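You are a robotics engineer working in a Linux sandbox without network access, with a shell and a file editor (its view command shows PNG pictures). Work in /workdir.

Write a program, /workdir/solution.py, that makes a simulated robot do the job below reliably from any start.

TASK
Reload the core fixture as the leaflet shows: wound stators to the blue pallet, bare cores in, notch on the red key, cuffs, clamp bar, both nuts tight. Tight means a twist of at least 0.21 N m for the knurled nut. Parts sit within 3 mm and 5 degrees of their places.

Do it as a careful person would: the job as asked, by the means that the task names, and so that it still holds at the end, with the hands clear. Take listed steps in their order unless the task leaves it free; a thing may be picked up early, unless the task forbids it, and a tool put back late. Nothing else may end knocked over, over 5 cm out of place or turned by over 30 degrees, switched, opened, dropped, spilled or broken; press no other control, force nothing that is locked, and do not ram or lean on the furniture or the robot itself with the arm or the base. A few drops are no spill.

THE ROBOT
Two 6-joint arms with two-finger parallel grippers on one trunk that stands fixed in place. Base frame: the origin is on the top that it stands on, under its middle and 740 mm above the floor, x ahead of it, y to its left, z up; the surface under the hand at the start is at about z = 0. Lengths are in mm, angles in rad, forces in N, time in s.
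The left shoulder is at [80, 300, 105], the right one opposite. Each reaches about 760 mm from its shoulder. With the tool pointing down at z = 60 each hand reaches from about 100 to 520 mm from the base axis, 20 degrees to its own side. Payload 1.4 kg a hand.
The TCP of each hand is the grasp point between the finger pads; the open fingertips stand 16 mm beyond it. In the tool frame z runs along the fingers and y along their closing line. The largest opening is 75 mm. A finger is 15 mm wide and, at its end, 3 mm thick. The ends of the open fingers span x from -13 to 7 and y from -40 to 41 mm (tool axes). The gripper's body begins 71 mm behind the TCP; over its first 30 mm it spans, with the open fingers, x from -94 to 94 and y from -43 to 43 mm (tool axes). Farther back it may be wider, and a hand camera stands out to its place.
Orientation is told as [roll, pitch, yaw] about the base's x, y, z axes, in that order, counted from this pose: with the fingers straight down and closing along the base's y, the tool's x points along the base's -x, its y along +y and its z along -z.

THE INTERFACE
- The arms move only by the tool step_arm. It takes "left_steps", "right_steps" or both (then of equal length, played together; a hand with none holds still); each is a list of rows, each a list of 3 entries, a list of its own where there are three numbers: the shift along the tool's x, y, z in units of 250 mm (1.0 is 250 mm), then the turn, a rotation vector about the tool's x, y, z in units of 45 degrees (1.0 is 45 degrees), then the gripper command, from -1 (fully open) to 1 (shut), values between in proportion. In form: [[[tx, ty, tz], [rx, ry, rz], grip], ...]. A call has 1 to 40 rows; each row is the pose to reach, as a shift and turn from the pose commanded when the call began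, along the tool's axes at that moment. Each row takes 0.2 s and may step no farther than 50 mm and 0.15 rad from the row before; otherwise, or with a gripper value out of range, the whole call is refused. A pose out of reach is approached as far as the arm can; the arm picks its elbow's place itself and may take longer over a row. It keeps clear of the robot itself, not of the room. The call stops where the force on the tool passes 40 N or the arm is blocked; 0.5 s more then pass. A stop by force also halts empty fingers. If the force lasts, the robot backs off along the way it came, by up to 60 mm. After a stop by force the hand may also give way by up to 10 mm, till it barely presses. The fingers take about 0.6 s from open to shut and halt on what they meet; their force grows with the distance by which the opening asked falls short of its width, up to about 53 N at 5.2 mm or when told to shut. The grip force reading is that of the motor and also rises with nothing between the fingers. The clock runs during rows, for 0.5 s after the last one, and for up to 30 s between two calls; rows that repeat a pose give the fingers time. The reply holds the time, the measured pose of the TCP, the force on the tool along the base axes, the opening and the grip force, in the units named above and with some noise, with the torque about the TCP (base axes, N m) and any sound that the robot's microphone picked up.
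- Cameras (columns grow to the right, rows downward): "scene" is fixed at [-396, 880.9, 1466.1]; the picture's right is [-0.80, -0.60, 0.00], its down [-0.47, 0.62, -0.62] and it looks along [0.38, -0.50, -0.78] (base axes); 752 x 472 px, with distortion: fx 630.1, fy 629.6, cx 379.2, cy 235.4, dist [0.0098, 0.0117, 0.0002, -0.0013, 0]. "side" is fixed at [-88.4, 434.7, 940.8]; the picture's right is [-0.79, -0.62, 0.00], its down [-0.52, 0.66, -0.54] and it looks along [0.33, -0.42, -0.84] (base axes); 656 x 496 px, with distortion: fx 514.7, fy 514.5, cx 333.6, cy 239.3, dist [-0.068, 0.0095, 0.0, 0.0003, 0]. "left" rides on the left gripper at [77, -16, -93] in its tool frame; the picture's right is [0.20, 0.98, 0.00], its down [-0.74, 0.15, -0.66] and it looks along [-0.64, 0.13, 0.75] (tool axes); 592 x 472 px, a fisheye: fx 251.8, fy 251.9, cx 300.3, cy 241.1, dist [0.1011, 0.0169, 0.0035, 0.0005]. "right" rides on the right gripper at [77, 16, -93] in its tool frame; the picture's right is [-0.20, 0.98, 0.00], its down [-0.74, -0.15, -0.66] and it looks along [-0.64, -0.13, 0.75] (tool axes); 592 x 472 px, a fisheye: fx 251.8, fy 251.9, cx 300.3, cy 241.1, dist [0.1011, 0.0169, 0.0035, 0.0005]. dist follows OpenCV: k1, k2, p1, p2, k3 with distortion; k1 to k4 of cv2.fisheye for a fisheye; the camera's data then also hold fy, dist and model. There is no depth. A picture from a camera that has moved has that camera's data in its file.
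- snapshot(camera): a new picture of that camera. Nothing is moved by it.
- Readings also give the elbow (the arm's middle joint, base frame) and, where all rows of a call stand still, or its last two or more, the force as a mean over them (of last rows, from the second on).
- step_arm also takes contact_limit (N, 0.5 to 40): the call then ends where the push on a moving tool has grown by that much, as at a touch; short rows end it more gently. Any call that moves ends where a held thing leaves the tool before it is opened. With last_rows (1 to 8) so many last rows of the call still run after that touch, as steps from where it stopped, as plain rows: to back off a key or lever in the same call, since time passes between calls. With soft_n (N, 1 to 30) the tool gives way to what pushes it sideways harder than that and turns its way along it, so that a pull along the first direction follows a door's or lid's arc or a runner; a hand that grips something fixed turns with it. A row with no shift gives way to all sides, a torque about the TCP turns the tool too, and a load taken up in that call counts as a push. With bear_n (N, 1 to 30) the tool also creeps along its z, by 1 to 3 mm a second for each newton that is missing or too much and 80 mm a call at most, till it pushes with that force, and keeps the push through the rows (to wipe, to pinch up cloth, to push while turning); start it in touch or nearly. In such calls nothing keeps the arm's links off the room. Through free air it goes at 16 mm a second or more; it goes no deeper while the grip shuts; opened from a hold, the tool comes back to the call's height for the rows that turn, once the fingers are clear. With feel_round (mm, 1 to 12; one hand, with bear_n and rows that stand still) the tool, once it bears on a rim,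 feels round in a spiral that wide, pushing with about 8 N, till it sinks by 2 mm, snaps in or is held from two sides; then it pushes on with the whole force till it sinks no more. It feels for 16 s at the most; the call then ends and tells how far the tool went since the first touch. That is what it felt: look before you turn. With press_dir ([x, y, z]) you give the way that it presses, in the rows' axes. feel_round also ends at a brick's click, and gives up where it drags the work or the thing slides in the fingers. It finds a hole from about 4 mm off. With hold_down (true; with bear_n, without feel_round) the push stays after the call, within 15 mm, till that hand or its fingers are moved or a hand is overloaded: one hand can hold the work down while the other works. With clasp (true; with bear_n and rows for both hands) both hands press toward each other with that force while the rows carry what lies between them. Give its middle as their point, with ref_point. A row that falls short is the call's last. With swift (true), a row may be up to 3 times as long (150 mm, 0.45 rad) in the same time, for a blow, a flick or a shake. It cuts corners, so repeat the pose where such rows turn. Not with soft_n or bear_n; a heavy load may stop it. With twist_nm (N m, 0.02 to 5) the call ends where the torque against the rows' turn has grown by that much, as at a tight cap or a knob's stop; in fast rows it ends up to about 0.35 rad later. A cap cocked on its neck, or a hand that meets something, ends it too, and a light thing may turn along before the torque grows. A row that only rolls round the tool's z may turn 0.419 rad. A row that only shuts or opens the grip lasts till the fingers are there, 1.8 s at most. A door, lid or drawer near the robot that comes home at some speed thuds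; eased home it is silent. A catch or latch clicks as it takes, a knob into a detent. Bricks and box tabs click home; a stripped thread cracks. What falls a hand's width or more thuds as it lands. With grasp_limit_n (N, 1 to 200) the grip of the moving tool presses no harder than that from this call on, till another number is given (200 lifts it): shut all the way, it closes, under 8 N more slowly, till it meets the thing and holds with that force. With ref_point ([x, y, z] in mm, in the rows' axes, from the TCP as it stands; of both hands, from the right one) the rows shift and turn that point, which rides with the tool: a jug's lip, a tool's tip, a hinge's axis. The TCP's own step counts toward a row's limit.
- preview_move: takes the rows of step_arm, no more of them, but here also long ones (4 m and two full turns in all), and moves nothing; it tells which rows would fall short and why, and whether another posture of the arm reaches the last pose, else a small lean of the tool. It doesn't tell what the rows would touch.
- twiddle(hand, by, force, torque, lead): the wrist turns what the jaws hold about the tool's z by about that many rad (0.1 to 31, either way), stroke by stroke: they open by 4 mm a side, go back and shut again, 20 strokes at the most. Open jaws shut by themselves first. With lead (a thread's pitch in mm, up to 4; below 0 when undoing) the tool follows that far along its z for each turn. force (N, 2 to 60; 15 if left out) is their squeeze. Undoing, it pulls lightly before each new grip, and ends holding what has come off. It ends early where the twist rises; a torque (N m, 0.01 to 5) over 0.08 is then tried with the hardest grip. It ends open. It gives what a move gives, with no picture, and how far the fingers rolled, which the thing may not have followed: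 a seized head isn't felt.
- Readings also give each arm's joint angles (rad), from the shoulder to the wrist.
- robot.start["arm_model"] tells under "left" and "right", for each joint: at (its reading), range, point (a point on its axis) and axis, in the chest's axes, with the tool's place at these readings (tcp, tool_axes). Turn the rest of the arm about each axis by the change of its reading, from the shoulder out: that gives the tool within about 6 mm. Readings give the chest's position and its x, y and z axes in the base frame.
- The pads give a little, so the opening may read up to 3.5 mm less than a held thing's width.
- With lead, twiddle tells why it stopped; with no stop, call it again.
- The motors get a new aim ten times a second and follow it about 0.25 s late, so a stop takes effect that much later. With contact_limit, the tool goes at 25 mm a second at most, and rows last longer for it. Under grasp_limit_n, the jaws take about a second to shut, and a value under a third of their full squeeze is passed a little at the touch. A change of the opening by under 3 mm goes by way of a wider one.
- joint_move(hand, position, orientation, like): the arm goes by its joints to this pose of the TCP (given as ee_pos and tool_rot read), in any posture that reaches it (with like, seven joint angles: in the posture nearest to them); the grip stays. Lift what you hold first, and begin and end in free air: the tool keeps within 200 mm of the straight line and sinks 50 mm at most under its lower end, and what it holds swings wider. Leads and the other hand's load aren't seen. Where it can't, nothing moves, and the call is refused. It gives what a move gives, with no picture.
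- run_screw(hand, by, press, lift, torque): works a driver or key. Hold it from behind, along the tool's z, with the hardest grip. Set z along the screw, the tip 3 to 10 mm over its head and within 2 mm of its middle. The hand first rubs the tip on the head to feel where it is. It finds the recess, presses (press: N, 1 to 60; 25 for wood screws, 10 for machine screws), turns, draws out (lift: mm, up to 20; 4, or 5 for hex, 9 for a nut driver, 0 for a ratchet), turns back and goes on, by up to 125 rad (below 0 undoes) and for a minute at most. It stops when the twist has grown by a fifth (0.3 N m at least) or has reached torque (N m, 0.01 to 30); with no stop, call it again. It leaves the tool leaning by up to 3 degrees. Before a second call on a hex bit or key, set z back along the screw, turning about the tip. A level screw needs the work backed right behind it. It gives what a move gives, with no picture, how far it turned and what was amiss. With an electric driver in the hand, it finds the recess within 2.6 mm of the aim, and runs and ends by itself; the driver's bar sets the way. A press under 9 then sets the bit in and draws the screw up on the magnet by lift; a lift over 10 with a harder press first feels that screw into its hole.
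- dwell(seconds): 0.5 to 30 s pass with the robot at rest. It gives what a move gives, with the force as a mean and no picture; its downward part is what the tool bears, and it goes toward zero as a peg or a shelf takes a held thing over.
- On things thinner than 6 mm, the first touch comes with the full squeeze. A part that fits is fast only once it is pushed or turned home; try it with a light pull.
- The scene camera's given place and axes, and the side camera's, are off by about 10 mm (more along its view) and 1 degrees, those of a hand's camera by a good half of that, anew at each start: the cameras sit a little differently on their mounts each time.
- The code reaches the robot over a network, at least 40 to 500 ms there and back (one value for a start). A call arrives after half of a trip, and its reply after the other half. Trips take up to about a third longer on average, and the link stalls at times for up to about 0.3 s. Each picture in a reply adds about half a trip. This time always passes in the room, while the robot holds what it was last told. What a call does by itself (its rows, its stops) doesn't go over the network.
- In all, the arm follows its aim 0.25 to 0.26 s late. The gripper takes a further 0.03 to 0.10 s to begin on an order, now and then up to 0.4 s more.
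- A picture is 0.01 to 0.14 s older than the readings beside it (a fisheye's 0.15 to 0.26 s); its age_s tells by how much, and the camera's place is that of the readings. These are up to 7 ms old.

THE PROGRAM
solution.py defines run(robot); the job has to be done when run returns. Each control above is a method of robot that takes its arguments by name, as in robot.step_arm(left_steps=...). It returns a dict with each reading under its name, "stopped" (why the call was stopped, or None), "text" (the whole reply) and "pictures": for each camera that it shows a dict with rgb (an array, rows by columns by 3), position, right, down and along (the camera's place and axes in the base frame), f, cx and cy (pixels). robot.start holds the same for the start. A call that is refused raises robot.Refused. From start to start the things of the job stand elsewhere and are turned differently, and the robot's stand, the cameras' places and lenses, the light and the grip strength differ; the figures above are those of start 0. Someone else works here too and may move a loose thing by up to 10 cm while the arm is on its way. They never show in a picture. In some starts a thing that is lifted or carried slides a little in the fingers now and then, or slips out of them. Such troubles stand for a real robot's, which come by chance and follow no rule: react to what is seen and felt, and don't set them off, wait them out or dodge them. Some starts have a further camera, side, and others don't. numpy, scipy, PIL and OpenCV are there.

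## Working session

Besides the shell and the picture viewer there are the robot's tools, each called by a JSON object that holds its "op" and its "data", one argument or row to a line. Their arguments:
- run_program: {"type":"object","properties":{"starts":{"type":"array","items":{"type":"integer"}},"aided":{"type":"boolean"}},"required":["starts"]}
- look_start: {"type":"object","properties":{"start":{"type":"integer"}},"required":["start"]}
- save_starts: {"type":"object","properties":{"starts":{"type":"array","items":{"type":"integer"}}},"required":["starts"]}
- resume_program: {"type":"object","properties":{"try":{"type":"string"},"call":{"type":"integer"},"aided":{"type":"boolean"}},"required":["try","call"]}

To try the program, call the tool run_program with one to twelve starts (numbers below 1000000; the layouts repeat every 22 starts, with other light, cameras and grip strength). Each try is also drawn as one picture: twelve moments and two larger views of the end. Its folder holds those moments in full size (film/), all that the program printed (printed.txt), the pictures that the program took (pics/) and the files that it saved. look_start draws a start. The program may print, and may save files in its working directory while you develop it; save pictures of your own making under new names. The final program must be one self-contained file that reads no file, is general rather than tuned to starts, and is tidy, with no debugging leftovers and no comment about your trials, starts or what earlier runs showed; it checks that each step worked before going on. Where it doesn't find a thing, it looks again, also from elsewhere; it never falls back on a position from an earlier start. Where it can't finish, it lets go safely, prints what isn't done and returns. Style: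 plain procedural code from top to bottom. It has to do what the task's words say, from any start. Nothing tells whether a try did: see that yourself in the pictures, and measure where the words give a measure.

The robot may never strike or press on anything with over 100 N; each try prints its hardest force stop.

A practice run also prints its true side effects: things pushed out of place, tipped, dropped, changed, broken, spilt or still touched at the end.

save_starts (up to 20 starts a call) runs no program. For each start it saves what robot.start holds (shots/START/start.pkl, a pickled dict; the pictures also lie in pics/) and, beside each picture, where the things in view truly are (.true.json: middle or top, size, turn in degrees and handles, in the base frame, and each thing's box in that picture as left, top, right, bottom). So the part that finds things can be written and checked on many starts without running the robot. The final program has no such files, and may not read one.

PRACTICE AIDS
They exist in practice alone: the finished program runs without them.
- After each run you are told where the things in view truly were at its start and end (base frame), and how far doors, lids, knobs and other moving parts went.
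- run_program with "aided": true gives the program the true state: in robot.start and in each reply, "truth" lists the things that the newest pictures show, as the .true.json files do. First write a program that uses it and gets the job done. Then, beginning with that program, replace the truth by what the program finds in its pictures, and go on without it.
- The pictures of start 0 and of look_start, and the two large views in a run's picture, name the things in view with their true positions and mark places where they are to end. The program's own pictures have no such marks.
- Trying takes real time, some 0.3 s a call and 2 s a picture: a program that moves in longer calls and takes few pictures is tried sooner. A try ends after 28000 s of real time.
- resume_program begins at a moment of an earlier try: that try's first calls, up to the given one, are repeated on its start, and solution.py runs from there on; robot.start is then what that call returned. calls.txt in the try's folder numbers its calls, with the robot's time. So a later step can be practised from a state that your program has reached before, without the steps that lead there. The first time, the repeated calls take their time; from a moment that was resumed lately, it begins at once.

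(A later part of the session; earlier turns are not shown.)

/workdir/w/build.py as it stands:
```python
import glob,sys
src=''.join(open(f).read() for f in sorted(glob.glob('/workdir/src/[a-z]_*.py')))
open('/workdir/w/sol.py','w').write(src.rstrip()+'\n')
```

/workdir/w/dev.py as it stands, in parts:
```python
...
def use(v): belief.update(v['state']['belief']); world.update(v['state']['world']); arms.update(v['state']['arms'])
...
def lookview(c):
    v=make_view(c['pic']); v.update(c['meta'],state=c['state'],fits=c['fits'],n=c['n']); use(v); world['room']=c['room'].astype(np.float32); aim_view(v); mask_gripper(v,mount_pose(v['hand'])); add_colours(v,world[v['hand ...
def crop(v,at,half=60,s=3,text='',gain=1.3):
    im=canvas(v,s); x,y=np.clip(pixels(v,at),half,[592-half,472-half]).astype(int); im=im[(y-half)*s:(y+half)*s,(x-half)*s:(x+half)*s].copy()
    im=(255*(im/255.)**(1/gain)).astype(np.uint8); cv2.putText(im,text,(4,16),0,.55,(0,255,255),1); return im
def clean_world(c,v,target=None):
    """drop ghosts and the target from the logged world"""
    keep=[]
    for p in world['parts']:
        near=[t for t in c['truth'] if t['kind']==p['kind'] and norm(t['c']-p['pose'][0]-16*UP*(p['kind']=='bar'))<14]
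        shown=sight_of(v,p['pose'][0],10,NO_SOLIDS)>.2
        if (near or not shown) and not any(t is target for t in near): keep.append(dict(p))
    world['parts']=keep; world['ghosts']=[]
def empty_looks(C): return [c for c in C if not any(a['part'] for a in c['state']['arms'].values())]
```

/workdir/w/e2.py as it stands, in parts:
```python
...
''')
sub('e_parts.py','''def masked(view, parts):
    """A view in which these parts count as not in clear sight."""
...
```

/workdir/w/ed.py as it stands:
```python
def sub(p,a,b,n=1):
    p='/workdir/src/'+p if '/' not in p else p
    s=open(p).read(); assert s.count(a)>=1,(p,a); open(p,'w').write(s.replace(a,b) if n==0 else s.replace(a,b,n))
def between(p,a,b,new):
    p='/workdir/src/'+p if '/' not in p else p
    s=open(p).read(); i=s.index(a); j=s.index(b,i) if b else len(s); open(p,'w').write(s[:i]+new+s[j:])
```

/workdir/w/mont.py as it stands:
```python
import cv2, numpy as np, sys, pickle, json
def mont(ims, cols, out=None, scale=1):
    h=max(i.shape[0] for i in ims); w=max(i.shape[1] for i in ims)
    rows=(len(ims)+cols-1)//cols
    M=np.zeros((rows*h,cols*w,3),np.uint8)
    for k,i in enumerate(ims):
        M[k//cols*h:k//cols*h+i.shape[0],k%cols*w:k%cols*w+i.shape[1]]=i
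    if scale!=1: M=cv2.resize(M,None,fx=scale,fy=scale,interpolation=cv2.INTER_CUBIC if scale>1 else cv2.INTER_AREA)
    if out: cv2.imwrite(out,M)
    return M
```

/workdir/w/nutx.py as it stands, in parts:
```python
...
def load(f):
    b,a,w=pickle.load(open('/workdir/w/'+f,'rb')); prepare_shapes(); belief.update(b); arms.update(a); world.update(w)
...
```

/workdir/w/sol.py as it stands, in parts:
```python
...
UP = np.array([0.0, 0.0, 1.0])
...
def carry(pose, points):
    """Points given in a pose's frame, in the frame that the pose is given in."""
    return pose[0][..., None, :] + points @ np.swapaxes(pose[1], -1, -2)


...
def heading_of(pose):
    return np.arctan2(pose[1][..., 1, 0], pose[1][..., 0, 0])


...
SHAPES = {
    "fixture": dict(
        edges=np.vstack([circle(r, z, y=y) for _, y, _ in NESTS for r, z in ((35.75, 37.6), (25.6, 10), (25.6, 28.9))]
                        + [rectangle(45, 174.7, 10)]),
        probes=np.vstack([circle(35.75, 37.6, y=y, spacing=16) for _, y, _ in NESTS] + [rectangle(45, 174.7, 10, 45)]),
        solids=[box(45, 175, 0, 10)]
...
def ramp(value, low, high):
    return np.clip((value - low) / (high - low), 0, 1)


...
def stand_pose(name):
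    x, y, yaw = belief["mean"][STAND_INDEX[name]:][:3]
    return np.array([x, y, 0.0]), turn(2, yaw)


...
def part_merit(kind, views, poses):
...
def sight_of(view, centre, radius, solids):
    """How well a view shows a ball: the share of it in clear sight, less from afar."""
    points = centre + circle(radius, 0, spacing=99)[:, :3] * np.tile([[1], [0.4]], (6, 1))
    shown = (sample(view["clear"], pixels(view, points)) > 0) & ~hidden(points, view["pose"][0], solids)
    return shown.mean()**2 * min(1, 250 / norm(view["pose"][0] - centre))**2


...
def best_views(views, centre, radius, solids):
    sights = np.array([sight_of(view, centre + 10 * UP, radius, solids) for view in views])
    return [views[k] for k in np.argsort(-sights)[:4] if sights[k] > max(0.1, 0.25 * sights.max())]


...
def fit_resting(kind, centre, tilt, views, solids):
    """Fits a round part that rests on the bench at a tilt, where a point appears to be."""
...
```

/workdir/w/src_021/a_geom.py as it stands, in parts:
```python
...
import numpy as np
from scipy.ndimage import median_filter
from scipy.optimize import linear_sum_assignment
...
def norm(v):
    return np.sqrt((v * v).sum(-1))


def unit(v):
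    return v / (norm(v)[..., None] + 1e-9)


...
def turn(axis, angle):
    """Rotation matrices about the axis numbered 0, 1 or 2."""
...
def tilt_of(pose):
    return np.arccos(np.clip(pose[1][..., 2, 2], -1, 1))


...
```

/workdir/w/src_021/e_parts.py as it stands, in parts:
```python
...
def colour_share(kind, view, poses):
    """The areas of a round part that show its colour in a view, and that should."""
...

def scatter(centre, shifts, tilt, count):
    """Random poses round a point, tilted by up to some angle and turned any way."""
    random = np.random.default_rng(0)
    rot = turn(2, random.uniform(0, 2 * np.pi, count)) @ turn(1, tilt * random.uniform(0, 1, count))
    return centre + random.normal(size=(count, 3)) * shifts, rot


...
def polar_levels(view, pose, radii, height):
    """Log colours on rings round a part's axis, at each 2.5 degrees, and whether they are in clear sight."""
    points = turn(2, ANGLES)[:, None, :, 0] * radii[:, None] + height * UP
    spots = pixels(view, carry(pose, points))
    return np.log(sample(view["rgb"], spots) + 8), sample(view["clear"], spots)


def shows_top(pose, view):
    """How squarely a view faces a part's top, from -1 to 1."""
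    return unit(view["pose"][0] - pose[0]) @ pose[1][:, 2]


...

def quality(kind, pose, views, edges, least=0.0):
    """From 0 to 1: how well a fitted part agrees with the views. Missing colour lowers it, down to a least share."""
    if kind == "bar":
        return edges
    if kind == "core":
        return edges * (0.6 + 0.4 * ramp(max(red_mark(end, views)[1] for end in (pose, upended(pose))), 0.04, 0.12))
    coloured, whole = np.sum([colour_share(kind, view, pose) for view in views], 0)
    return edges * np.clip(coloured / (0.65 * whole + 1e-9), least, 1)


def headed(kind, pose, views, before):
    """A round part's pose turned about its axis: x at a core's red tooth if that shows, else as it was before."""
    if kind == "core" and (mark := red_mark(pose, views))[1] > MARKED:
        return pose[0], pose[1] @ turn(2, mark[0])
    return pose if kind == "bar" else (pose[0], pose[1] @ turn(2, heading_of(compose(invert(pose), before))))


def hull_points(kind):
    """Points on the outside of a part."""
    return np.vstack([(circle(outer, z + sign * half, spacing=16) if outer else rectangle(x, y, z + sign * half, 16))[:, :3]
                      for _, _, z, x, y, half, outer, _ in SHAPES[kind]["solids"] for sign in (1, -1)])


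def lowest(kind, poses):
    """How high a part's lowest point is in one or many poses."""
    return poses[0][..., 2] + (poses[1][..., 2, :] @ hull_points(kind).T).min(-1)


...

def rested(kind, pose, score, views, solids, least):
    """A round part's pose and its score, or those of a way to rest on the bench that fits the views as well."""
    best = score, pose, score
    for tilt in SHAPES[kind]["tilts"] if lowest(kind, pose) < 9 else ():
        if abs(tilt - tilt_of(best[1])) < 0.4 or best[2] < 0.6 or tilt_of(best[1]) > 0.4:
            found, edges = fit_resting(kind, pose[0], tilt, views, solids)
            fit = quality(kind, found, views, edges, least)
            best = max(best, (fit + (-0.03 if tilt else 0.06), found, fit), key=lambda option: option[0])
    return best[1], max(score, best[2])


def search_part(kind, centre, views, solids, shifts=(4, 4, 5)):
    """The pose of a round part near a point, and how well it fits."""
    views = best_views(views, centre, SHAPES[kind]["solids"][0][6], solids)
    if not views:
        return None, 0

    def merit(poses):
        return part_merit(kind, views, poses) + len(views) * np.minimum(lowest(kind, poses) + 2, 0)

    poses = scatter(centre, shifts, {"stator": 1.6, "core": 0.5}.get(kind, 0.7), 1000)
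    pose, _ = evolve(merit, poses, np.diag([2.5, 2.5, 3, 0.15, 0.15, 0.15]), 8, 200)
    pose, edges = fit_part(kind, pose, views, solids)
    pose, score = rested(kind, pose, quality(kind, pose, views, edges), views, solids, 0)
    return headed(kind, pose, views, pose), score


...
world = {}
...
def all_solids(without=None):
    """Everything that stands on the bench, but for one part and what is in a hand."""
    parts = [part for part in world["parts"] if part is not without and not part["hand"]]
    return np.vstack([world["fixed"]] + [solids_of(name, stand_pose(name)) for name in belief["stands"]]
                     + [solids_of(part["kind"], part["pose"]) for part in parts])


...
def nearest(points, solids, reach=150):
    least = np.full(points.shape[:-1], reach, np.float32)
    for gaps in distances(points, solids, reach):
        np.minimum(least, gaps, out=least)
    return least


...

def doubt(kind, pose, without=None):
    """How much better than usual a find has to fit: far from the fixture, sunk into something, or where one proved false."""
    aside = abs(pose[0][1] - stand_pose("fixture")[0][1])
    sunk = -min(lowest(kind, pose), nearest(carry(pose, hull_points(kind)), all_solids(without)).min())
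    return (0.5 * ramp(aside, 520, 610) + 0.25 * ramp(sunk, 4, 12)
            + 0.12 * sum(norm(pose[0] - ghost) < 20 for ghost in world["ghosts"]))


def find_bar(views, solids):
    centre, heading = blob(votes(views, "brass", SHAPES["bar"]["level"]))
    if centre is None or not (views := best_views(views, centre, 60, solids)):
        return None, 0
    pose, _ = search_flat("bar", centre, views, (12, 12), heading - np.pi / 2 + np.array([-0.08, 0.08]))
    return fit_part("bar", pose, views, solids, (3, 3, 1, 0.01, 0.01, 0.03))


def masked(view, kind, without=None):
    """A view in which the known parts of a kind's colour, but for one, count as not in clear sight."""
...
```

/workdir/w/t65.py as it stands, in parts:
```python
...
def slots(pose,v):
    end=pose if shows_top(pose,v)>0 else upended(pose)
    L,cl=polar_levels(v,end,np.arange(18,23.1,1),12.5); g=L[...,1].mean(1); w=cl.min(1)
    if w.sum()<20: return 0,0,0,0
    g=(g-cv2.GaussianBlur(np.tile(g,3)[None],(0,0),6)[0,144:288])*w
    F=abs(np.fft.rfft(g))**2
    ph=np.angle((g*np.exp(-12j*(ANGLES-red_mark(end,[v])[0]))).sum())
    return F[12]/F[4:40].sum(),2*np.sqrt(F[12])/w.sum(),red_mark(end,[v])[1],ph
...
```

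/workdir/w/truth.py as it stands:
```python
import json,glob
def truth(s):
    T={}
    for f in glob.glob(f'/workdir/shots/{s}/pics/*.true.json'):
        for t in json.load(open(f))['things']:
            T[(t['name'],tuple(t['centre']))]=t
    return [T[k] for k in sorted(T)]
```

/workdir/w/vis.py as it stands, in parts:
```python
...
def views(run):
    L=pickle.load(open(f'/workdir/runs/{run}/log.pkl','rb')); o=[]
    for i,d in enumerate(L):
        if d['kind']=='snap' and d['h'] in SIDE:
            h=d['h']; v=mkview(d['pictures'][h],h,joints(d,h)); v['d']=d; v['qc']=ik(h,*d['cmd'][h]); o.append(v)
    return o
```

```bash
cd /workdir/w; cat > e4.py <<'E'
from ed import *
P='e_parts.py'
sub(P,'''def scatter(centre, shifts, tilt, count):
    """Random poses round a point, tilted by up to some angle and turned any way."""
    random = np.random.default_rng(0)
    rot = turn(2, random.uniform(0, 2 * np.pi, count)) @ turn(1, tilt * random.uniform(0, 1, count))''',
'''def scatter(centre, shifts, tilts, count):
    """Random poses round a point, tilted within a range of angles and turned any way."""
    random = np.random.default_rng(0)
    rot = turn(2, random.uniform(0, 2 * np.pi, count)) @ turn(1, random.uniform(*tilts, count))''')
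between(P,'def quality(','def headed(','''def slot_share(pose, view):
    """How much of the pattern round the end of a core that a view faces is that of twelve slots."""
    levels, clear = polar_levels(view, pose, np.arange(18.0, 24), np.copysign(12.5, shows_top(pose, view)))
    grey = levels[..., 1].mean(1)
    power = abs(np.fft.rfft((grey - gaussian_filter1d(grey, 6, mode="wrap")) * clear.min(1)))**2
    return power[12] / (power[4:40].sum() + 1e-9)


def quality(kind, pose, views, edges, least=0.0):
    """From 0 to 1: how well a fitted part agrees with the views. Missing colour or slots lower it, to a least share."""
    if kind == "bar":
        return edges
    if kind == "core":
        shares = [ramp(slot_share(pose, view), 0.12, 0.4) for view in views if abs(shows_top(pose, view)) > 0.3]
        return edges * max(least, max(shares, default=0.6))
    coloured, whole = np.sum([colour_share(kind, view, pose) for view in views], 0)
    return edges * np.clip(coloured / (0.65 * whole + 1e-9), least, 1)


''')
sub('a_geom.py','import median_filter','import gaussian_filter1d, median_filter')
sub(P,'''def search_part(kind, centre, views, solids, shifts=(4, 4, 5)):
    """The pose of a round part near a point, and how well it fits."""''','''def search_part(kind, centre, views, solids, shifts=(4, 4, 5), tilts=None):
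    """The pose of a round part near a point, and how well it fits."""''')
sub(P,'''{"stator": 1.6, "core": 0.5}.get(kind, 0.7), 1000)''','''tilts or (0, 1.6 if kind == "stator" else 0.6), 1000)''')
E
python e4.py; cat > t68.py <<'E'
from dev import *
C=empty_looks(pickle.load(open('looks.pkl','rb'))); G=[g for g in pickle.load(open('groups.pkl','rb')) if g['kind'] in sys.argv[1]]; rng=np.random.default_rng(1); n0=0
for g in G:
    if g['tilt']<3:
        n0+=1
        if n0%3: continue
    V=[lookview(C[i]) for i in g['looks']]; c=C[g['looks'][-1]]; kind=g['kind']; t=min(c['truth'],key=lambda t:norm(t['c']-g['c'])); clean_world(c,V[-1],t)
    world['parts']=[p for p in world['parts'] if not (p['kind']==kind and norm(p['pose'][0]-g['c'])<22)]
    so=all_solids(); M=[masked(v,kind) for v in V]; t0=time.time(); ce=g['c']+rng.normal(size=3)*[3,3,5]
    F=[search_part(kind,ce,M,so,(6,6,8),r) for r in ((0,.8),(.8,2.3),(2.3,np.pi))]
    if not F[0][0]: print('no view'); continue
    b=max(F,key=lambda f:f[1]-doubt(kind,f[0])); tt=np.degrees(tilt_of(b[0])); e=abs(tt-g['tilt'])
    if kind in('core','stator'): e=min(e,abs(180-tt-g['tilt']))
    print('BAD' if e>12 or norm(b[0][0]-g['c'])>5 else '   ',g['run'][-3:],[C[i]['n'] for i in g['looks']],kind,'z%d t%d'%(g['c'][2],g['tilt']),'el',[int(np.degrees(np.arccos(unit(v['pose'][0]-g['c'])[2]))) for v in V],' | '.join('t%3d d%2d s%.2f'%(np.degrees(tilt_of(p)),norm(p[0]-g['c']),s) for p,s in F),'%.1fs'%(time.time()-t0))
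E
python build.py; (python t68.py nut > o1.txt &  python t68.py cuff > o2.txt; wait); cat o1.txt o2.txt
```

```text
BAD 250 [207, 86] nut z12 t38 el [25, 41] t  0 d 2 s0.28 | t  0 d 2 s0.28 | t  0 d 2 s0.28 2.4s
BAD 250 [217, 251] nut z11 t23 el [31, 30] t  0 d 1 s0.17 | t116 d 5 s0.23 | t115 d 5 s0.23 1.7s
    251 [73, 494, 157] nut z9 t180 el [38, 11, 66] t179 d 1 s0.54 | t179 d 1 s0.55 | t177 d 1 s0.57 2.4s
    251 [274, 467] nut z9 t180 el [17, 35] t  6 d 5 s0.63 | t179 d 0 s0.66 | t176 d 0 s0.66 1.4s
    252 [44, 42] nut z9 t0 el [57, 26] t  0 d 0 s0.72 | t  0 d 0 s0.70 | t  0 d 0 s0.70 0.8s
    252 [71, 106, 297] nut z9 t180 el [23, 24, 46] t179 d 1 s0.64 | t179 d 1 s0.64 | t179 d 1 s0.64 1.8s
    252 [282, 287, 284] nut z14 t90 el [42, 31, 46] t 89 d 0 s0.61 | t 49 d 4 s0.41 | t 90 d 0 s0.47 1.6s
    252 [301, 297] nut z14 t90 el [60, 23] t 90 d 1 s0.56 | t 90 d 1 s0.59 | t 90 d 1 s0.59 1.6s
    253 [56, 58] nut z9 t180 el [28, 13] t179 d 0 s0.70 | t179 d 0 s0.70 | t179 d 0 s0.70 1.5s
    254 [298, 113, 115] nut z9 t0 el [60, 46, 28] t  0 d 0 s0.70 | t  0 d 0 s0.70 | t  0 d 0 s0.70 0.8s
    254 [265, 262, 328] nut z14 t90 el [55, 32, 37] t 89 d 0 s0.54 | t 89 d 0 s0.54 | t 89 d 0 s0.54 2.8s
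    255 [227, 211, 42] nut z9 t0 el [27, 23, 48] t  0 d 0 s0.76 | t  0 d 0 s0.75 | t  0 d 0 s0.75 1.1s
    255 [59, 121, 69] nut z9 t180 el [18, 63, 28] t179 d 1 s0.66 | t179 d 1 s0.65 | t179 d 1 s0.65 2.6s
    255 [366, 308] nut z9 t180 el [50, 6] t179 d 1 s0.56 | t179 d 0 s0.56 | t175 d 1 s0.55 1.6s
    256 [63, 72, 66] nut z12 t48 el [37, 39, 31] t 49 d 1 s0.42 | t 46 d 2 s0.40 | t  0 d 4 s0.33 2.6s
    257 [44, 42] nut z9 t0 el [54, 24] t  0 d 0 s0.70 | t  0 d 0 s0.69 | t  0 d 0 s0.69 0.8s
BAD 257 [194, 199] nut z11 t27 el [33, 48] t 40 d 2 s0.44 | t 49 d 2 s0.31 | t  0 d 1 s0.22 1.6s
    257 [219, 224, 264] nut z17 t126 el [32, 53, 28] t 58 d 7 s0.51 | t126 d 1 s0.63 | t127 d 1 s0.63 2.5s
    250 [128, 114] cuff z9 t0 el [19, 21] t  0 d 0 s0.67 | t  0 d 0 s0.67 | t  0 d 0 s0.67 1.0s
BAD 250 [114, 128, 98] cuff z9 t180 el [23, 34, 15] t  0 d 4 s0.64 | t  0 d 4 s0.65 | t  0 d 4 s0.65 1.6s
    251 [108, 116] cuff z9 t180 el [26, 17] t179 d 0 s0.77 | t179 d 0 s0.77 | t179 d 0 s0.77 1.8s
    251 [143, 147] cuff z26 t90 el [68, 3] t 89 d 1 s0.70 | t 89 d 0 s0.73 | t 89 d 0 s0.73 1.6s
    251 [157, 492, 221] cuff z9 t0 el [55, 23, 67] t  0 d 1 s0.64 | t  0 d 1 s0.63 | t  0 d 1 s0.63 1.4s
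    252 [139, 42] cuff z12 t19 el [35, 43] t 19 d 0 s0.68 | t 20 d 0 s0.68 | t  0 d 2 s0.32 1.1s
    252 [93, 86] cuff z26 t90 el [62, 18] t 89 d 2 s0.44 | t 89 d 2 s0.44 | t 89 d 2 s0.44 1.7s
    252 [106, 297] cuff z9 t0 el [6, 50] t  0 d 2 s0.76 | t  0 d 2 s0.74 | t  0 d 2 s0.74 0.5s
    253 [91, 89] cuff z9 t0 el [28, 21] t  0 d 2 s0.72 | t  0 d 2 s0.72 | t  0 d 2 s0.72 0.9s
    253 [295, 168, 141] cuff z9 t4 el [27, 49, 70] t  4 d 4 s0.78 | t  0 d 4 s0.67 | t  0 d 4 s0.66 0.5s
    253 [217, 328] cuff z9 t0 el [40, 11] t  0 d 0 s0.67 | t  0 d 0 s0.68 | t  0 d 0 s0.66 0.9s
    254 [111, 113, 115] cuff z26 t90 el [73, 51, 5] t 89 d 0 s0.57 | t 89 d 0 s0.57 | t 89 d 0 s0.58 2.3s
    254 [125, 300, 242] cuff z9 t0 el [63, 12, 40] t  0 d 1 s0.65 | t  0 d 1 s0.65 | t  0 d 1 s0.65 1.5s
    254 [298, 300] cuff z13 t22 el [54, 24] t 21 d 1 s0.53 | t 20 d 0 s0.65 | t  0 d 5 s0.29 1.4s
    254 [310, 343] cuff z9 t0 el [39, 28] t  0 d 2 s0.61 | t  0 d 2 s0.61 | t  0 d 2 s0.61 0.8s
    255 [154, 71, 73] cuff z13 t22 el [24, 45, 70] t 23 d 0 s0.68 | t 23 d 0 s0.67 | t154 d 5 s0.60 1.5s
BAD 255 [87, 89] cuff z26 t90 el [29, 22] t 90 d 5 s0.47 | t 89 d 5 s0.46 | t 90 d 5 s0.47 1.5s
    255 [105, 107, 101] cuff z26 t90 el [63, 36, 20] t 90 d 1 s0.41 | t 90 d 1 s0.42 | t 89 d 5 s0.41 2.3s
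    255 [121, 196, 241] cuff z9 t0 el [59, 13, 39] t  0 d 1 s0.69 | t  0 d 1 s0.69 | t  0 d 1 s0.53 1.6s
    255 [398, 402] cuff z9 t180 el [48, 7] t179 d 2 s0.68 | t179 d 2 s0.68 | t179 d 2 s0.68 1.5s
BAD 256 [44, 152, 85] cuff z13 t23 el [44, 48, 58] t 17 d13 s0.47 | t 19 d 4 s0.43 | t163 d13 s0.41 0.8s
    256 [87, 318, 382] cuff z9 t0 el [56, 33, 43] t  0 d 0 s0.66 | t  0 d 0 s0.66 | t  0 d 0 s0.66 1.2s
BAD 256 [111, 150, 222] cuff z9 t180 el [27, 37, 45] t  0 d 5 s0.65 | t  0 d 5 s0.64 | t  0 d 5 s0.64 1.4s
    256 [270, 274] cuff z9 t180 el [33, 7] t179 d 0 s0.67 | t179 d 0 s0.68 | t177 d 1 s0.68 1.6s
    256 [284, 290] cuff z26 t90 el [61, 56] t  9 d10 s0.18 | t 88 d 3 s0.33 | t 89 d 3 s0.33 1.5s
    256 [350, 315] cuff z13 t24 el [36, 22] t 22 d 3 s0.62 | t 22 d 1 s0.73 | t143 d11 s0.52 1.4s
    257 [69, 42, 243] cuff z9 t0 el [39, 47, 19] t  0 d 0 s0.73 | t  0 d 0 s0.73 | t  0 d 0 s0.73 1.7s
    257 [93, 95] cuff z9 t180 el [25, 11] t  0 d 3 s0.68 | t  0 d 3 s0.62 | t179 d 2 s0.74 1.4s
    257 [107, 109, 111] cuff z26 t90 el [64, 40, 6] t 90 d 2 s0.42 | t 89 d 2 s0.41 | t 90 d 2 s0.40 2.3s
    257 [359, 226, 237] cuff z9 t0 el [18, 44, 54] t  0 d 1 s0.61 | t  0 d 1 s0.61 | t  0 d 1 s0.61 1.3s
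```

```bash
cd /workdir/w; cat > t69.py <<'E'
from dev import *
C=empty_looks(pickle.load(open('looks.pkl','rb'))); G=[g for g in pickle.load(open('groups.pkl','rb')) if g['kind'] in sys.argv[1] and g['tilt']%180<3 or g['kind'] in sys.argv[1] and g['tilt']>176]; rng=np.random.default_rng(1); ims=[]
for g in sorted(G,key=lambda g:g['tilt']):
    V=[lookview(C[i]) for i in g['looks']]; c=C[g['looks'][-1]]; kind=g['kind']; t=min(c['truth'],key=lambda t:norm(t['c']-g['c'])); clean_world(c,V[-1],t)
    world['parts']=[p for p in world['parts'] if not (p['kind']==kind and norm(p['pose'][0]-g['c'])<22)]
    so=all_solids(); M=best_views([masked(v,kind) for v in V],g['c'],SHAPES[kind]['solids'][0][6],so)
    if not M: continue
    F=[fit_resting(kind,g['c'],t,M,so) for t in (0,np.pi)]; Q=[quality(kind,p,M,e) for p,e in F]; W=[part_merit(kind,M,(p[0][None],p[1][None]))[0] for p,e in F]; s=1 if g['tilt']<90 else -1
    print(g['run'][-3:],kind,'t%3d'%g['tilt'],str([int(np.degrees(np.arccos(unit(v['pose'][0]-g['c'])[2]))) for v in M]).ljust(13),'q %.2f %.2f  margin %.2f  edges %.2f merit %.1f'%(*Q,s*(Q[0]-Q[1]),s*(F[0][1]-F[1][1]),s*(W[0]-W[1])))
E
(python t69.py nut > o1.txt &  python t69.py cuff > o2.txt; wait); cat o1.txt o2.txt
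```

```text
251 nut t  0 [55, 25]      q 0.77 0.30  margin 0.47  edges 0.47 merit 17.5
251 nut t  0 [31, 35, 52]  q 0.43 0.20  margin 0.23  edges 0.28 merit 9.7
252 nut t  0 [57, 26]      q 0.70 0.28  margin 0.42  edges 0.42 merit 12.8
252 nut t  0 [33, 27, 32]  q 0.62 0.31  margin 0.31  edges 0.31 merit 14.5
253 nut t  0 [4, 38, 43]   q 0.68 0.42  margin 0.26  edges 0.26 merit 12.8
254 nut t  0 [60, 46]      q 0.70 0.28  margin 0.42  edges 0.42 merit 12.7
254 nut t  0 [39, 35]      q 0.72 0.36  margin 0.36  edges 0.36 merit 15.9
255 nut t  0 [56, 27]      q 0.78 0.34  margin 0.44  edges 0.44 merit 9.8
255 nut t  0 [27, 23, 48]  q 0.75 0.40  margin 0.35  edges 0.35 merit 10.8
256 nut t  0 [55, 70]      q 0.54 0.24  margin 0.31  edges 0.31 merit 16.0
256 nut t  0 [9, 51]       q 0.62 0.38  margin 0.24  edges 0.23 merit 6.3
257 nut t  0 [54, 24]      q 0.70 0.34  margin 0.36  edges 0.36 merit 12.7
257 nut t  0 [37, 3]       q 0.73 0.45  margin 0.29  edges 0.29 merit 12.4
257 nut t  0 [37, 17, 52]  q 0.68 0.38  margin 0.29  edges 0.29 merit 14.4
251 nut t180 [38, 11, 66]  q 0.29 0.54  margin 0.26  edges 0.30 merit 10.3
251 nut t180 [17, 35]      q 0.46 0.66  margin 0.20  edges 0.20 merit 9.7
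252 nut t180 [23, 24]      q 0.43 0.64  margin 0.21  edges 0.21 merit 9.2
253 nut t180 [28, 13]      q 0.47 0.70  margin 0.23  edges 0.23 merit 10.1
255 nut t180 [18, 63, 28]  q 0.43 0.66  margin 0.23  edges 0.23 merit 13.8
255 nut t180 [50, 6]       q 0.44 0.56  margin 0.12  edges 0.12 merit 10.6
250 cuff t  0 [59, 28]      q 0.68 0.48  margin 0.20  edges 0.20 merit 17.1
250 cuff t  0 [19, 21]      q 0.67 0.31  margin 0.36  edges 0.36 merit 10.3
250 cuff t  0 [29, 29]      q 0.69 0.36  margin 0.34  edges 0.34 merit 15.1
251 cuff t  0 [67, 32, 70]  q 0.70 0.49  margin 0.21  edges 0.21 merit 20.6
251 cuff t  0 [55, 23, 67]  q 0.63 0.51  margin 0.12  edges 0.12 merit 20.3
251 cuff t  0 [68, 50]      q 0.72 0.52  margin 0.20  edges 0.20 merit 10.7
252 cuff t  0 [23, 73, 34]  q 0.58 0.36  margin 0.22  edges 0.22 merit 18.6
252 cuff t  0 [6, 50]       q 0.71 0.35  margin 0.36  edges 0.36 merit 6.0
252 cuff t  0 [11, 29, 40]  q 0.77 0.41  margin 0.36  edges 0.36 merit 3.4
253 cuff t  0 [57, 27]      q 0.67 0.39  margin 0.28  edges 0.28 merit 20.8
253 cuff t  0 [28, 21]      q 0.72 0.45  margin 0.27  edges 0.27 merit 6.1
253 cuff t  0 [27]          q 0.70 0.29  margin 0.40  edges 0.40 merit 5.6
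253 cuff t  0 [20, 25]      q 0.72 0.50  margin 0.21  edges 0.21 merit 5.5
253 cuff t  0 [11, 40]      q 0.67 0.50  margin 0.17  edges 0.17 merit -2.0
253 cuff t  0 [13, 37]      q 0.79 0.50  margin 0.29  edges 0.29 merit 6.8
254 cuff t  0 [32, 54]      q 0.75 0.30  margin 0.45  edges 0.45 merit 24.6
254 cuff t  0 [63, 12, 40]  q 0.65 0.39  margin 0.26  edges 0.26 merit 22.4
254 cuff t  0 [50, 41]      q 0.75 0.41  margin 0.34  edges 0.34 merit 19.1
254 cuff t  0 [20, 41]      q 0.69 0.48  margin 0.21  edges 0.21 merit -1.1
254 cuff t  0 [39, 28]      q 0.61 0.38  margin 0.23  edges 0.23 merit 10.9
254 cuff t  0 [53, 15]      q 0.71 0.42  margin 0.29  edges 0.29 merit 9.8
255 cuff t  0 [58, 27]      q 0.72 0.50  margin 0.21  edges 0.21 merit 12.0
255 cuff t  0 [59, 13, 39]  q 0.67 0.42  margin 0.25  edges 0.25 merit 12.9
255 cuff t  0 [27, 15, 44]  q 0.77 0.45  margin 0.32  edges 0.32 merit 23.3
255 cuff t  0 [9, 46]       q 0.82 0.49  margin 0.33  edges 0.33 merit 3.1
256 cuff t  0 [56, 33, 43]  q 0.66 0.45  margin 0.21  edges 0.21 merit 25.3
256 cuff t  0 [21]          q 0.77 0.43  margin 0.34  edges 0.34 merit 0.5
256 cuff t  0 [3, 61]       q 0.69 0.53  margin 0.16  edges 0.16 merit 9.5
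257 cuff t  0 [39, 47, 19]  q 0.73 0.39  margin 0.33  edges 0.33 merit 25.7
257 cuff t  0 [60, 42]      q 0.67 0.34  margin 0.33  edges 0.31 merit 14.2
257 cuff t  0 [24, 49]      q 0.74 0.39  margin 0.35  edges 0.35 merit 10.6
257 cuff t  0 [18, 44, 54]  q 0.61 0.48  margin 0.13  edges 0.13 merit 18.7
250 cuff t180 [23, 34, 15]  q 0.62 0.65  margin 0.03  edges 0.03 merit 3.6
251 cuff t180 [26, 17]      q 0.54 0.77  margin 0.23  edges 0.23 merit 12.9
255 cuff t180 [48, 7]       q 0.60 0.68  margin 0.08  edges 0.08 merit 6.4
256 cuff t180 [27, 37, 45]  q 0.64 0.64  margin 0.00  edges 0.00 merit 5.2
256 cuff t180 [33, 7]       q 0.49 0.68  margin 0.18  edges 0.18 merit 15.8
257 cuff t180 [25, 11]      q 0.62 0.74  margin 0.12  edges 0.12 merit 9.2
```

```bash
cd /workdir/w; sed -i "s/s\*(W\[0\]-W\[1\])))/s*(W[0]-W[1])),'low %.1f %.1f'%tuple(lowest(kind,p) for p,e in F))/" t69.py; python t69.py cuff | cut -c1-60,82-110
```

```text
250 cuff t  0 [59, 28]      q 0.68 0.48  margin 0.20  edges 0.5 5.6
250 cuff t  0 [19, 21]      q 0.67 0.31  margin 0.36  edges .5 2.3
250 cuff t  0 [29, 29]      q 0.69 0.36  margin 0.34  edges 0.8 2.5
251 cuff t  0 [67, 32, 70]  q 0.70 0.49  margin 0.21  edges 0.4 5.3
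251 cuff t  0 [55, 23, 67]  q 0.63 0.51  margin 0.12  edges 0.2 5.8
251 cuff t  0 [68, 50]      q 0.72 0.52  margin 0.20  edges 0.7 5.4
252 cuff t  0 [23, 73, 34]  q 0.58 0.36  margin 0.22  edges 0.6 3.9
252 cuff t  0 [6, 50]       q 0.71 0.35  margin 0.36  edges 3 1.3
252 cuff t  0 [11, 29, 40]  q 0.77 0.41  margin 0.36  edges .7 1.6
253 cuff t  0 [57, 27]      q 0.67 0.39  margin 0.28  edges 0.9 3.4
253 cuff t  0 [28, 21]      q 0.72 0.45  margin 0.27  edges 1 3.6
253 cuff t  0 [27]          q 0.70 0.29  margin 0.40  edges 2 1.3
253 cuff t  0 [20, 25]      q 0.72 0.50  margin 0.21  edges .8 3.8
253 cuff t  0 [11, 40]      q 0.67 0.50  margin 0.17  edges .7 1.6
253 cuff t  0 [13, 37]      q 0.79 0.50  margin 0.29  edges .2 2.4
254 cuff t  0 [32, 54]      q 0.75 0.30  margin 0.45  edges .6 4.7
254 cuff t  0 [63, 12, 40]  q 0.65 0.39  margin 0.26  edges 0.0 4.0
254 cuff t  0 [50, 41]      q 0.75 0.41  margin 0.34  edges 0.3 5.1
254 cuff t  0 [20, 41]      q 0.69 0.48  margin 0.21  edges 0.2 1.7
254 cuff t  0 [39, 28]      q 0.61 0.38  margin 0.23  edges .9 3.7
254 cuff t  0 [53, 15]      q 0.71 0.42  margin 0.29  edges .6 -0.9
255 cuff t  0 [58, 27]      q 0.72 0.50  margin 0.21  edges 0.2 5.9
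255 cuff t  0 [59, 13, 39]  q 0.67 0.42  margin 0.25  edges 1.0 4.5
255 cuff t  0 [27, 15, 44]  q 0.77 0.45  margin 0.32  edges 0.5 4.7
255 cuff t  0 [9, 46]       q 0.82 0.49  margin 0.33  edges .6 -0.7
256 cuff t  0 [56, 33, 43]  q 0.66 0.45  margin 0.21  edges 0.2 6.1
256 cuff t  0 [21]          q 0.77 0.43  margin 0.34  edges 9 2.3
256 cuff t  0 [3, 61]       q 0.69 0.53  margin 0.16  edges .3 4.7
257 cuff t  0 [39, 47, 19]  q 0.73 0.39  margin 0.33  edges 0.3 2.5
257 cuff t  0 [60, 42]      q 0.67 0.34  margin 0.33  edges 1.2 3.1
257 cuff t  0 [24, 49]      q 0.74 0.39  margin 0.35  edges 0.3 2.2
257 cuff t  0 [18, 44, 54]  q 0.61 0.48  margin 0.13  edges .3 5.2
250 cuff t180 [23, 34, 15]  q 0.62 0.65  margin 0.03  edges .3 1.2
251 cuff t180 [26, 17]      q 0.54 0.77  margin 0.23  edges .6 0.3
255 cuff t180 [48, 7]       q 0.60 0.68  margin 0.08  edges .7 -0.2
256 cuff t180 [27, 37, 45]  q 0.64 0.64  margin 0.00  edges .4 0.4
256 cuff t180 [33, 7]       q 0.49 0.68  margin 0.18  edges 0.2 0.3
257 cuff t180 [25, 11]      q 0.62 0.74  margin 0.12  edges .3 2.1
```

```bash
cd /workdir/w; cat > e5.py <<'E'
from ed import *
P='e_parts.py'
between(P,'def rested(','def search_part(','''def unsupported(kind, pose, solids):
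    """What to take off a pose's score for floating, or for being sunk into the bench or a solid."""
    gap = min(lowest(kind, pose), nearest(carry(pose, hull_points(kind)), solids).min())
    return 0.3 * max(ramp(-gap, 1.5, 10), ramp(gap, 3, 15))


def rested(kind, pose, score, views, solids, least, tilts):
    """A round part's pose and its score, or those of a way to rest on the bench that fits the views as well."""
    best = score - unsupported(kind, pose, solids), pose, score
    for tilt in tilts if lowest(kind, pose) < 9 else ():
        if abs(tilt - tilt_of(best[1])) < 0.4 or best[0] < 0.65 or tilt_of(best[1]) > 0.4:
            found, edges = fit_resting(kind, pose[0], tilt, views, solids)
            fit = quality(kind, found, views, edges, least)
            merit = fit - unsupported(kind, found, solids) + (0.05 if tilt == 0 else 0)
            best = max(best, (merit, found, fit), key=lambda option: option[0])
    return best[1], max(score, best[2])


''')
sub(P,'views, solids, 0)\n    return headed','views, solids, 0, SHAPES[kind]["tilts"])\n    return headed')
between(P,'def doubt(','def find_bar(','''def doubt(kind, pose, solids):
    """How much better than usual a find has to fit: far from the fixture, unsupported, or where one proved false."""
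    aside = abs(pose[0][1] - stand_pose("fixture")[0][1])
    return (0.5 * ramp(aside, 520, 610) + unsupported(kind, pose, solids)
            + 0.12 * sum(norm(pose[0] - ghost) < 20 for ghost in world["ghosts"]))


def likeliest(kind, fits, solids):
    """Of several poses with their scores, the best one, and its score less the doubt."""
    return max([(pose, score - doubt(kind, pose, solids) if pose else -1) for pose, score in fits], key=lambda fit: fit[1])


''')
E
python e5.py; python build.py; sed -i 's/doubt(kind,f\[0\])/doubt(kind,f[0],so)/' t68.py;  (python t68.py nut,stator > o1.txt &  python t68.py cuff,core > o2.txt; wait); grep -hE "BAD|t180.*cuff|cuff.*t180" o1.txt o2.txt; grep -h core o2.txt | cut -c1-150; cat o1.txt o2.txt | wc -l
```

```text
BAD 250 [207, 86] nut z12 t38 el [25, 41] t  0 d 2 s0.28 | t  0 d 2 s0.28 | t  0 d 2 s0.28 2.3s
BAD 250 [217, 251] nut z11 t23 el [31, 30] t  0 d 1 s0.20 | t113 d 5 s0.23 | t116 d 5 s0.23 2.7s
BAD 257 [194, 199] nut z11 t27 el [33, 48] t 40 d 2 s0.58 | t 40 d 2 s0.58 | t 49 d 4 s0.37 1.4s
    250 [114, 128, 98] cuff z9 t180 el [23, 34, 15] t179 d 0 s0.65 | t179 d 0 s0.65 | t179 d 0 s0.65 3.4s
    251 [108, 116] cuff z9 t180 el [26, 17] t179 d 0 s0.77 | t179 d 0 s0.77 | t179 d 0 s0.77 2.6s
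BAD 255 [87, 89] cuff z26 t90 el [29, 22] t 90 d 5 s0.47 | t 90 d 5 s0.47 | t 90 d 5 s0.47 2.5s
    255 [398, 402] cuff z9 t180 el [48, 7] t179 d 2 s0.68 | t179 d 2 s0.68 | t179 d 2 s0.68 2.0s
BAD 256 [44, 152, 85] cuff z13 t23 el [44, 48, 58] t  0 d20 s0.19 | t179 d32 s0.13 | t  0 d21 s0.15 2.0s
    256 [111, 150, 222] cuff z9 t180 el [27, 37, 45] t179 d 0 s0.65 | t179 d 0 s0.65 | t179 d 0 s0.64 3.5s
BAD 256 [288, 284, 131] core z28 t90 el [47, 70, 18] t  2 d 3 s0.00 | t  0 d17 s0.00 | t  0 d17 s0.00 1.9s
    256 [270, 274] cuff z9 t180 el [33, 7] t179 d 0 s0.68 | t179 d 0 s0.67 | t179 d 0 s0.68 2.6s
    257 [93, 95] cuff z9 t180 el [25, 11] t179 d 1 s0.74 | t179 d 1 s0.74 | t179 d 2 s0.74 2.7s
    250 [310, 181, 221] core z43 t180 el [66, 26, 37] t  0 d 0 s0.54 | t  0 d 1 s0.53 | t177 d 0 s0.48 1.2s
    250 [251, 207] core z13 t0 el [4, 49] t  0 d 1 s0.73 | t  0 d 1 s0.69 | t  0 d 1 s0.76 0.7s
    251 [225, 472, 189] core z43 t180 el [20, 42, 51] t  0 d 1 s0.43 | t 14 d 4 s0.22 | t178 d 1 s0.46 1.1s
    251 [434, 432, 430] core z13 t180 el [28, 29, 72] t  0 d 0 s0.60 | t  0 d 0 s0.59 | t  0 d 0 s0.61 2.3s
    252 [129, 110] core z13 t0 el [30, 64] t  0 d 1 s0.48 | t  0 d 1 s0.48 | t178 d 1 s0.56 1.8s
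    252 [297, 238] core z28 t90 el [7, 58] t 89 d 2 s0.54 | t 89 d 1 s0.54 | t 89 d 2 s0.54 1.9s
    253 [326, 77, 152] core z13 t0 el [20, 46, 26] t  0 d 0 s0.62 | t  0 d 0 s0.62 | t  0 d 0 s0.63 1.2s
    253 [106, 104] core z17 t0 el [59, 28] t  0 d 3 s0.44 | t  0 d 3 s0.44 | t  0 d 3 s0.44 2.0s
    253 [119, 117] core z13 t180 el [25, 15] t  0 d 0 s0.55 | t  0 d 0 s0.55 | t  0 d 0 s0.55 2.0s
    253 [141, 137, 344] core z43 t180 el [68, 25, 38] t  3 d 1 s0.41 | t 27 d 4 s0.00 | t149 d 5 s0.00 1.2s
    253 [328, 332, 231] core z19 t15 el [26, 26, 47] t 14 d 1 s0.50 | t  0 d 9 s0.00 | t167 d 1 s0.50 2.0s
    254 [265, 229, 262] core z13 t0 el [51, 22, 35] t  0 d 1 s0.52 | t  0 d48 s0.00 | t  0 d 1 s0.54 2.9s
    254 [175, 173] core z13 t180 el [44, 20] t  0 d 1 s0.61 | t  0 d11 s0.00 | t178 d 1 s0.67 1.7s
    254 [187, 246, 393] core z43 t180 el [49, 60, 45] t  0 d 0 s0.55 | t 27 d 2 s0.00 | t178 d 0 s0.61 1.2s
    255 [125, 61, 109] core z17 t0 el [59, 38, 39] t  0 d 2 s0.57 | t  0 d17 s0.04 | t  0 d 2 s0.60 1.7s
    255 [406, 125, 328] core z17 t0 el [28, 64, 43] t  0 d 1 s0.58 | t  0 d 1 s0.58 | t178 d 1 s0.63 1.4s
    255 [137, 135] core z13 t180 el [45, 11] t  0 d 1 s0.59 | t  0 d 1 s0.57 | t177 d 1 s0.64 1.4s
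    255 [149, 249, 179] core z43 t180 el [49, 23, 39] t  1 d 0 s0.52 | t 31 d12 s0.01 | t179 d 0 s0.53 1.0s
    256 [116, 56] core z13 t0 el [55, 30] t  0 d 3 s0.60 | t  0 d10 s0.10 | t  0 d 3 s0.60 1.5s
BAD 256 [288, 284, 131] core z28 t90 el [47, 70, 18] t  2 d 3 s0.00 | t  0 d17 s0.00 | t  0 d17 s0.00 1.9s
    257 [83, 123, 303] core z17 t0 el [3, 71, 46] t  0 d 1 s0.50 | t  0 d 1 s0.48 | t  0 d 1 s0.48 2.6s
    257 [139, 137] core z13 t180 el [25, 21] t  0 d 1 s0.58 | t  0 d 1 s0.58 | t  0 d 1 s0.59 2.0s
    257 [292, 154, 264] core z43 t180 el [25, 14, 47] t  1 d 1 s0.56 | t  4 d 0 s0.51 | t178 d 1 s0.56 1.2s
    257 [328, 347] core z43 t180 el [27, 49] t 16 d 1 s0.27 | t 26 d 3 s0.31 | t177 d 1 s0.52 0.5s
109
```

```bash
cd /workdir/w; cat > t70.py <<'E'
from dev import *
C=empty_looks(pickle.load(open('looks.pkl','rb'))); G=pickle.load(open('groups.pkl','rb')); ims=[]
for g in G:
    ns=[C[i]['n'] for i in g['looks']]
    if (g['run'][-3:],ns,g['kind']) in eval(sys.argv[1]):
        for i in g['looks']: v=lookview(C[i]); ims.append(crop(v,g['c'],55,3,'%s %d %s t%d'%(g['run'][-3:],v['n'],g['kind'],g['tilt'])))
mont(ims,5,'a.png')
E
python t70.py "[('256',[288,284,131],'core'),('256',[44,152,85],'cuff'),('250',[207,86],'nut'),('250',[217,251],'nut')]"
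```

```text
(no output)
```

View /workdir/w/a.png

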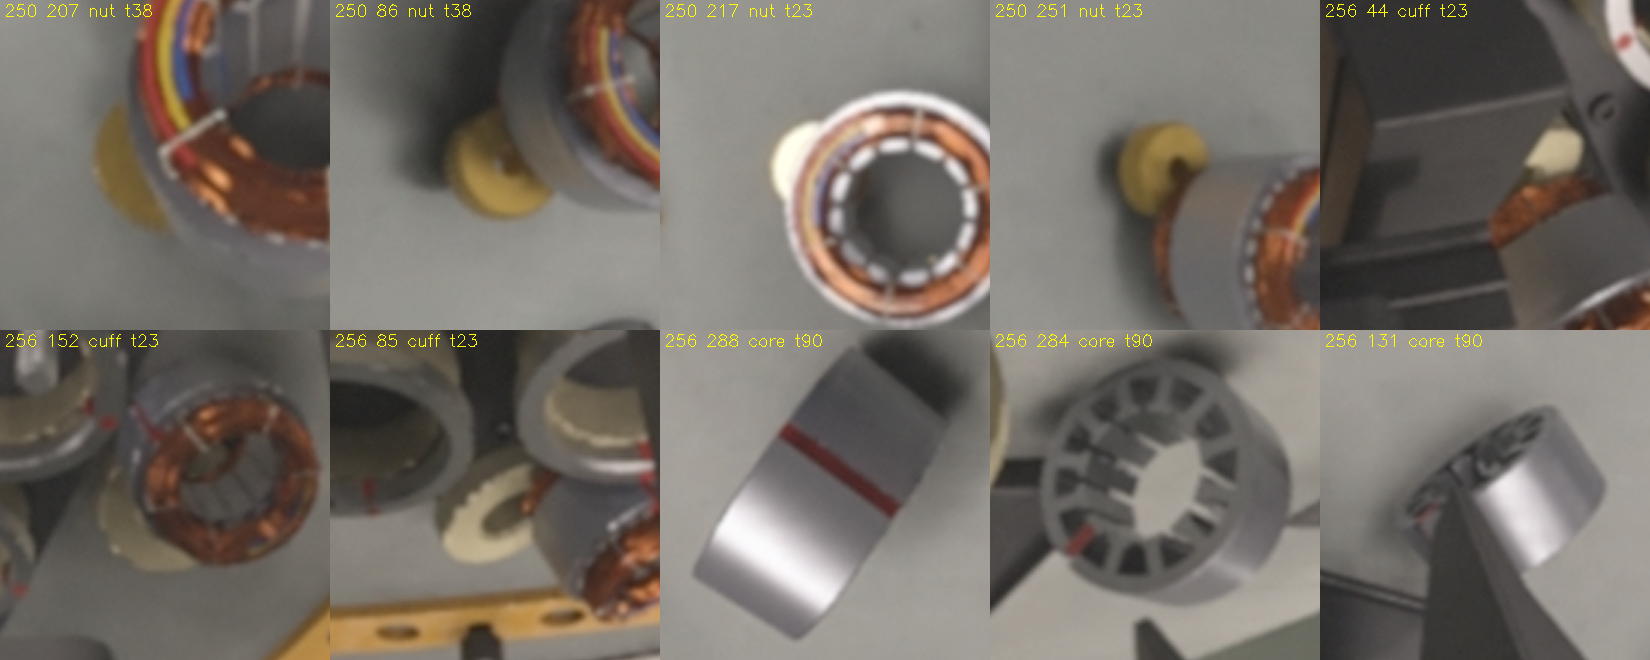

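```bash
cd /workdir/w; cat > t71.py <<'E'
from dev import *
C=empty_looks(pickle.load(open('looks.pkl','rb'))); G=pickle.load(open('groups.pkl','rb')); ims=[]
g=[g for g in G if [C[i]['n'] for i in g['looks']]==[288,284,131] and g['kind']=='core'][0]
V=[lookview(C[i]) for i in g['looks']]
for i in g['looks']: print(min(C[i]['truth'],key=lambda t:norm(t['c']-g['c'])))
c=C[g['looks'][0]]; use(V[0]); t=min(c['truth'],key=lambda t:norm(t['c']-g['c'])); clean_world(c,V[0],t); so=all_solids()
print([sight_of(v,g['c']+10*UP,28,so) for v in V])
for M in (V[:1],V[1:2],V[:2],V):
    p,e=fit_resting('core',g['c'],np.pi/2,M,so); print(p[0],np.degrees(heading_of(p)),e,[(round(slot_share(p,v),2),round(shows_top(p,v),2)) for v in M],quality('core',p,M,e))
    print(search_part('core',g['c']+[3,3,4],M,so,(6,6,8),(.8,2.3))[1])
E
python t71.py
```

```text
{'kind': 'core', 'c': array([195.9, 300.1,  28. ]), 'tilt': 90, 'yaw': np.float64(56.56339713702003)}
{'kind': 'core', 'c': array([195.9, 300.1,  28. ]), 'tilt': 90, 'yaw': np.float64(56.56339713702003)}
{'kind': 'core', 'c': array([195.9, 300.1,  28. ]), 'tilt': 90, 'yaw': np.float64(56.56339713702003)}
[np.float64(1.0), np.float64(1.0), np.float64(0.34027777777777785)]
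[194.3 302.1  29.7] 146.5452695599501 0.6099894761347292 [(np.float32(0.06), np.float64(0.03))] 0.3659936856808375
0.42175316919196537
[193.2 300.1  25.7] -35.325834529613736 0.473951187781892 [(np.float32(0.46), np.float64(0.89))] 0.473951187781892
0.5585787704443873
[194.5 298.9  26.4] 148.14993437688315 0.41146480373460026 [(np.float32(0.11), np.float64(0.01)), (np.float32(0.56), np.float64(0.84))] 0.41146480373460026
0.43754862756731894
[193.3 299.8  26.2] 146.5018689825087 0.5030744915194512 [(np.float32(0.12), np.float64(-0.03)), (np.float32(0.54), np.float64(0.87)), (np.float32(0.44), np.float64(0.28))] 0.5030744915194512
0.49770575602770295
```

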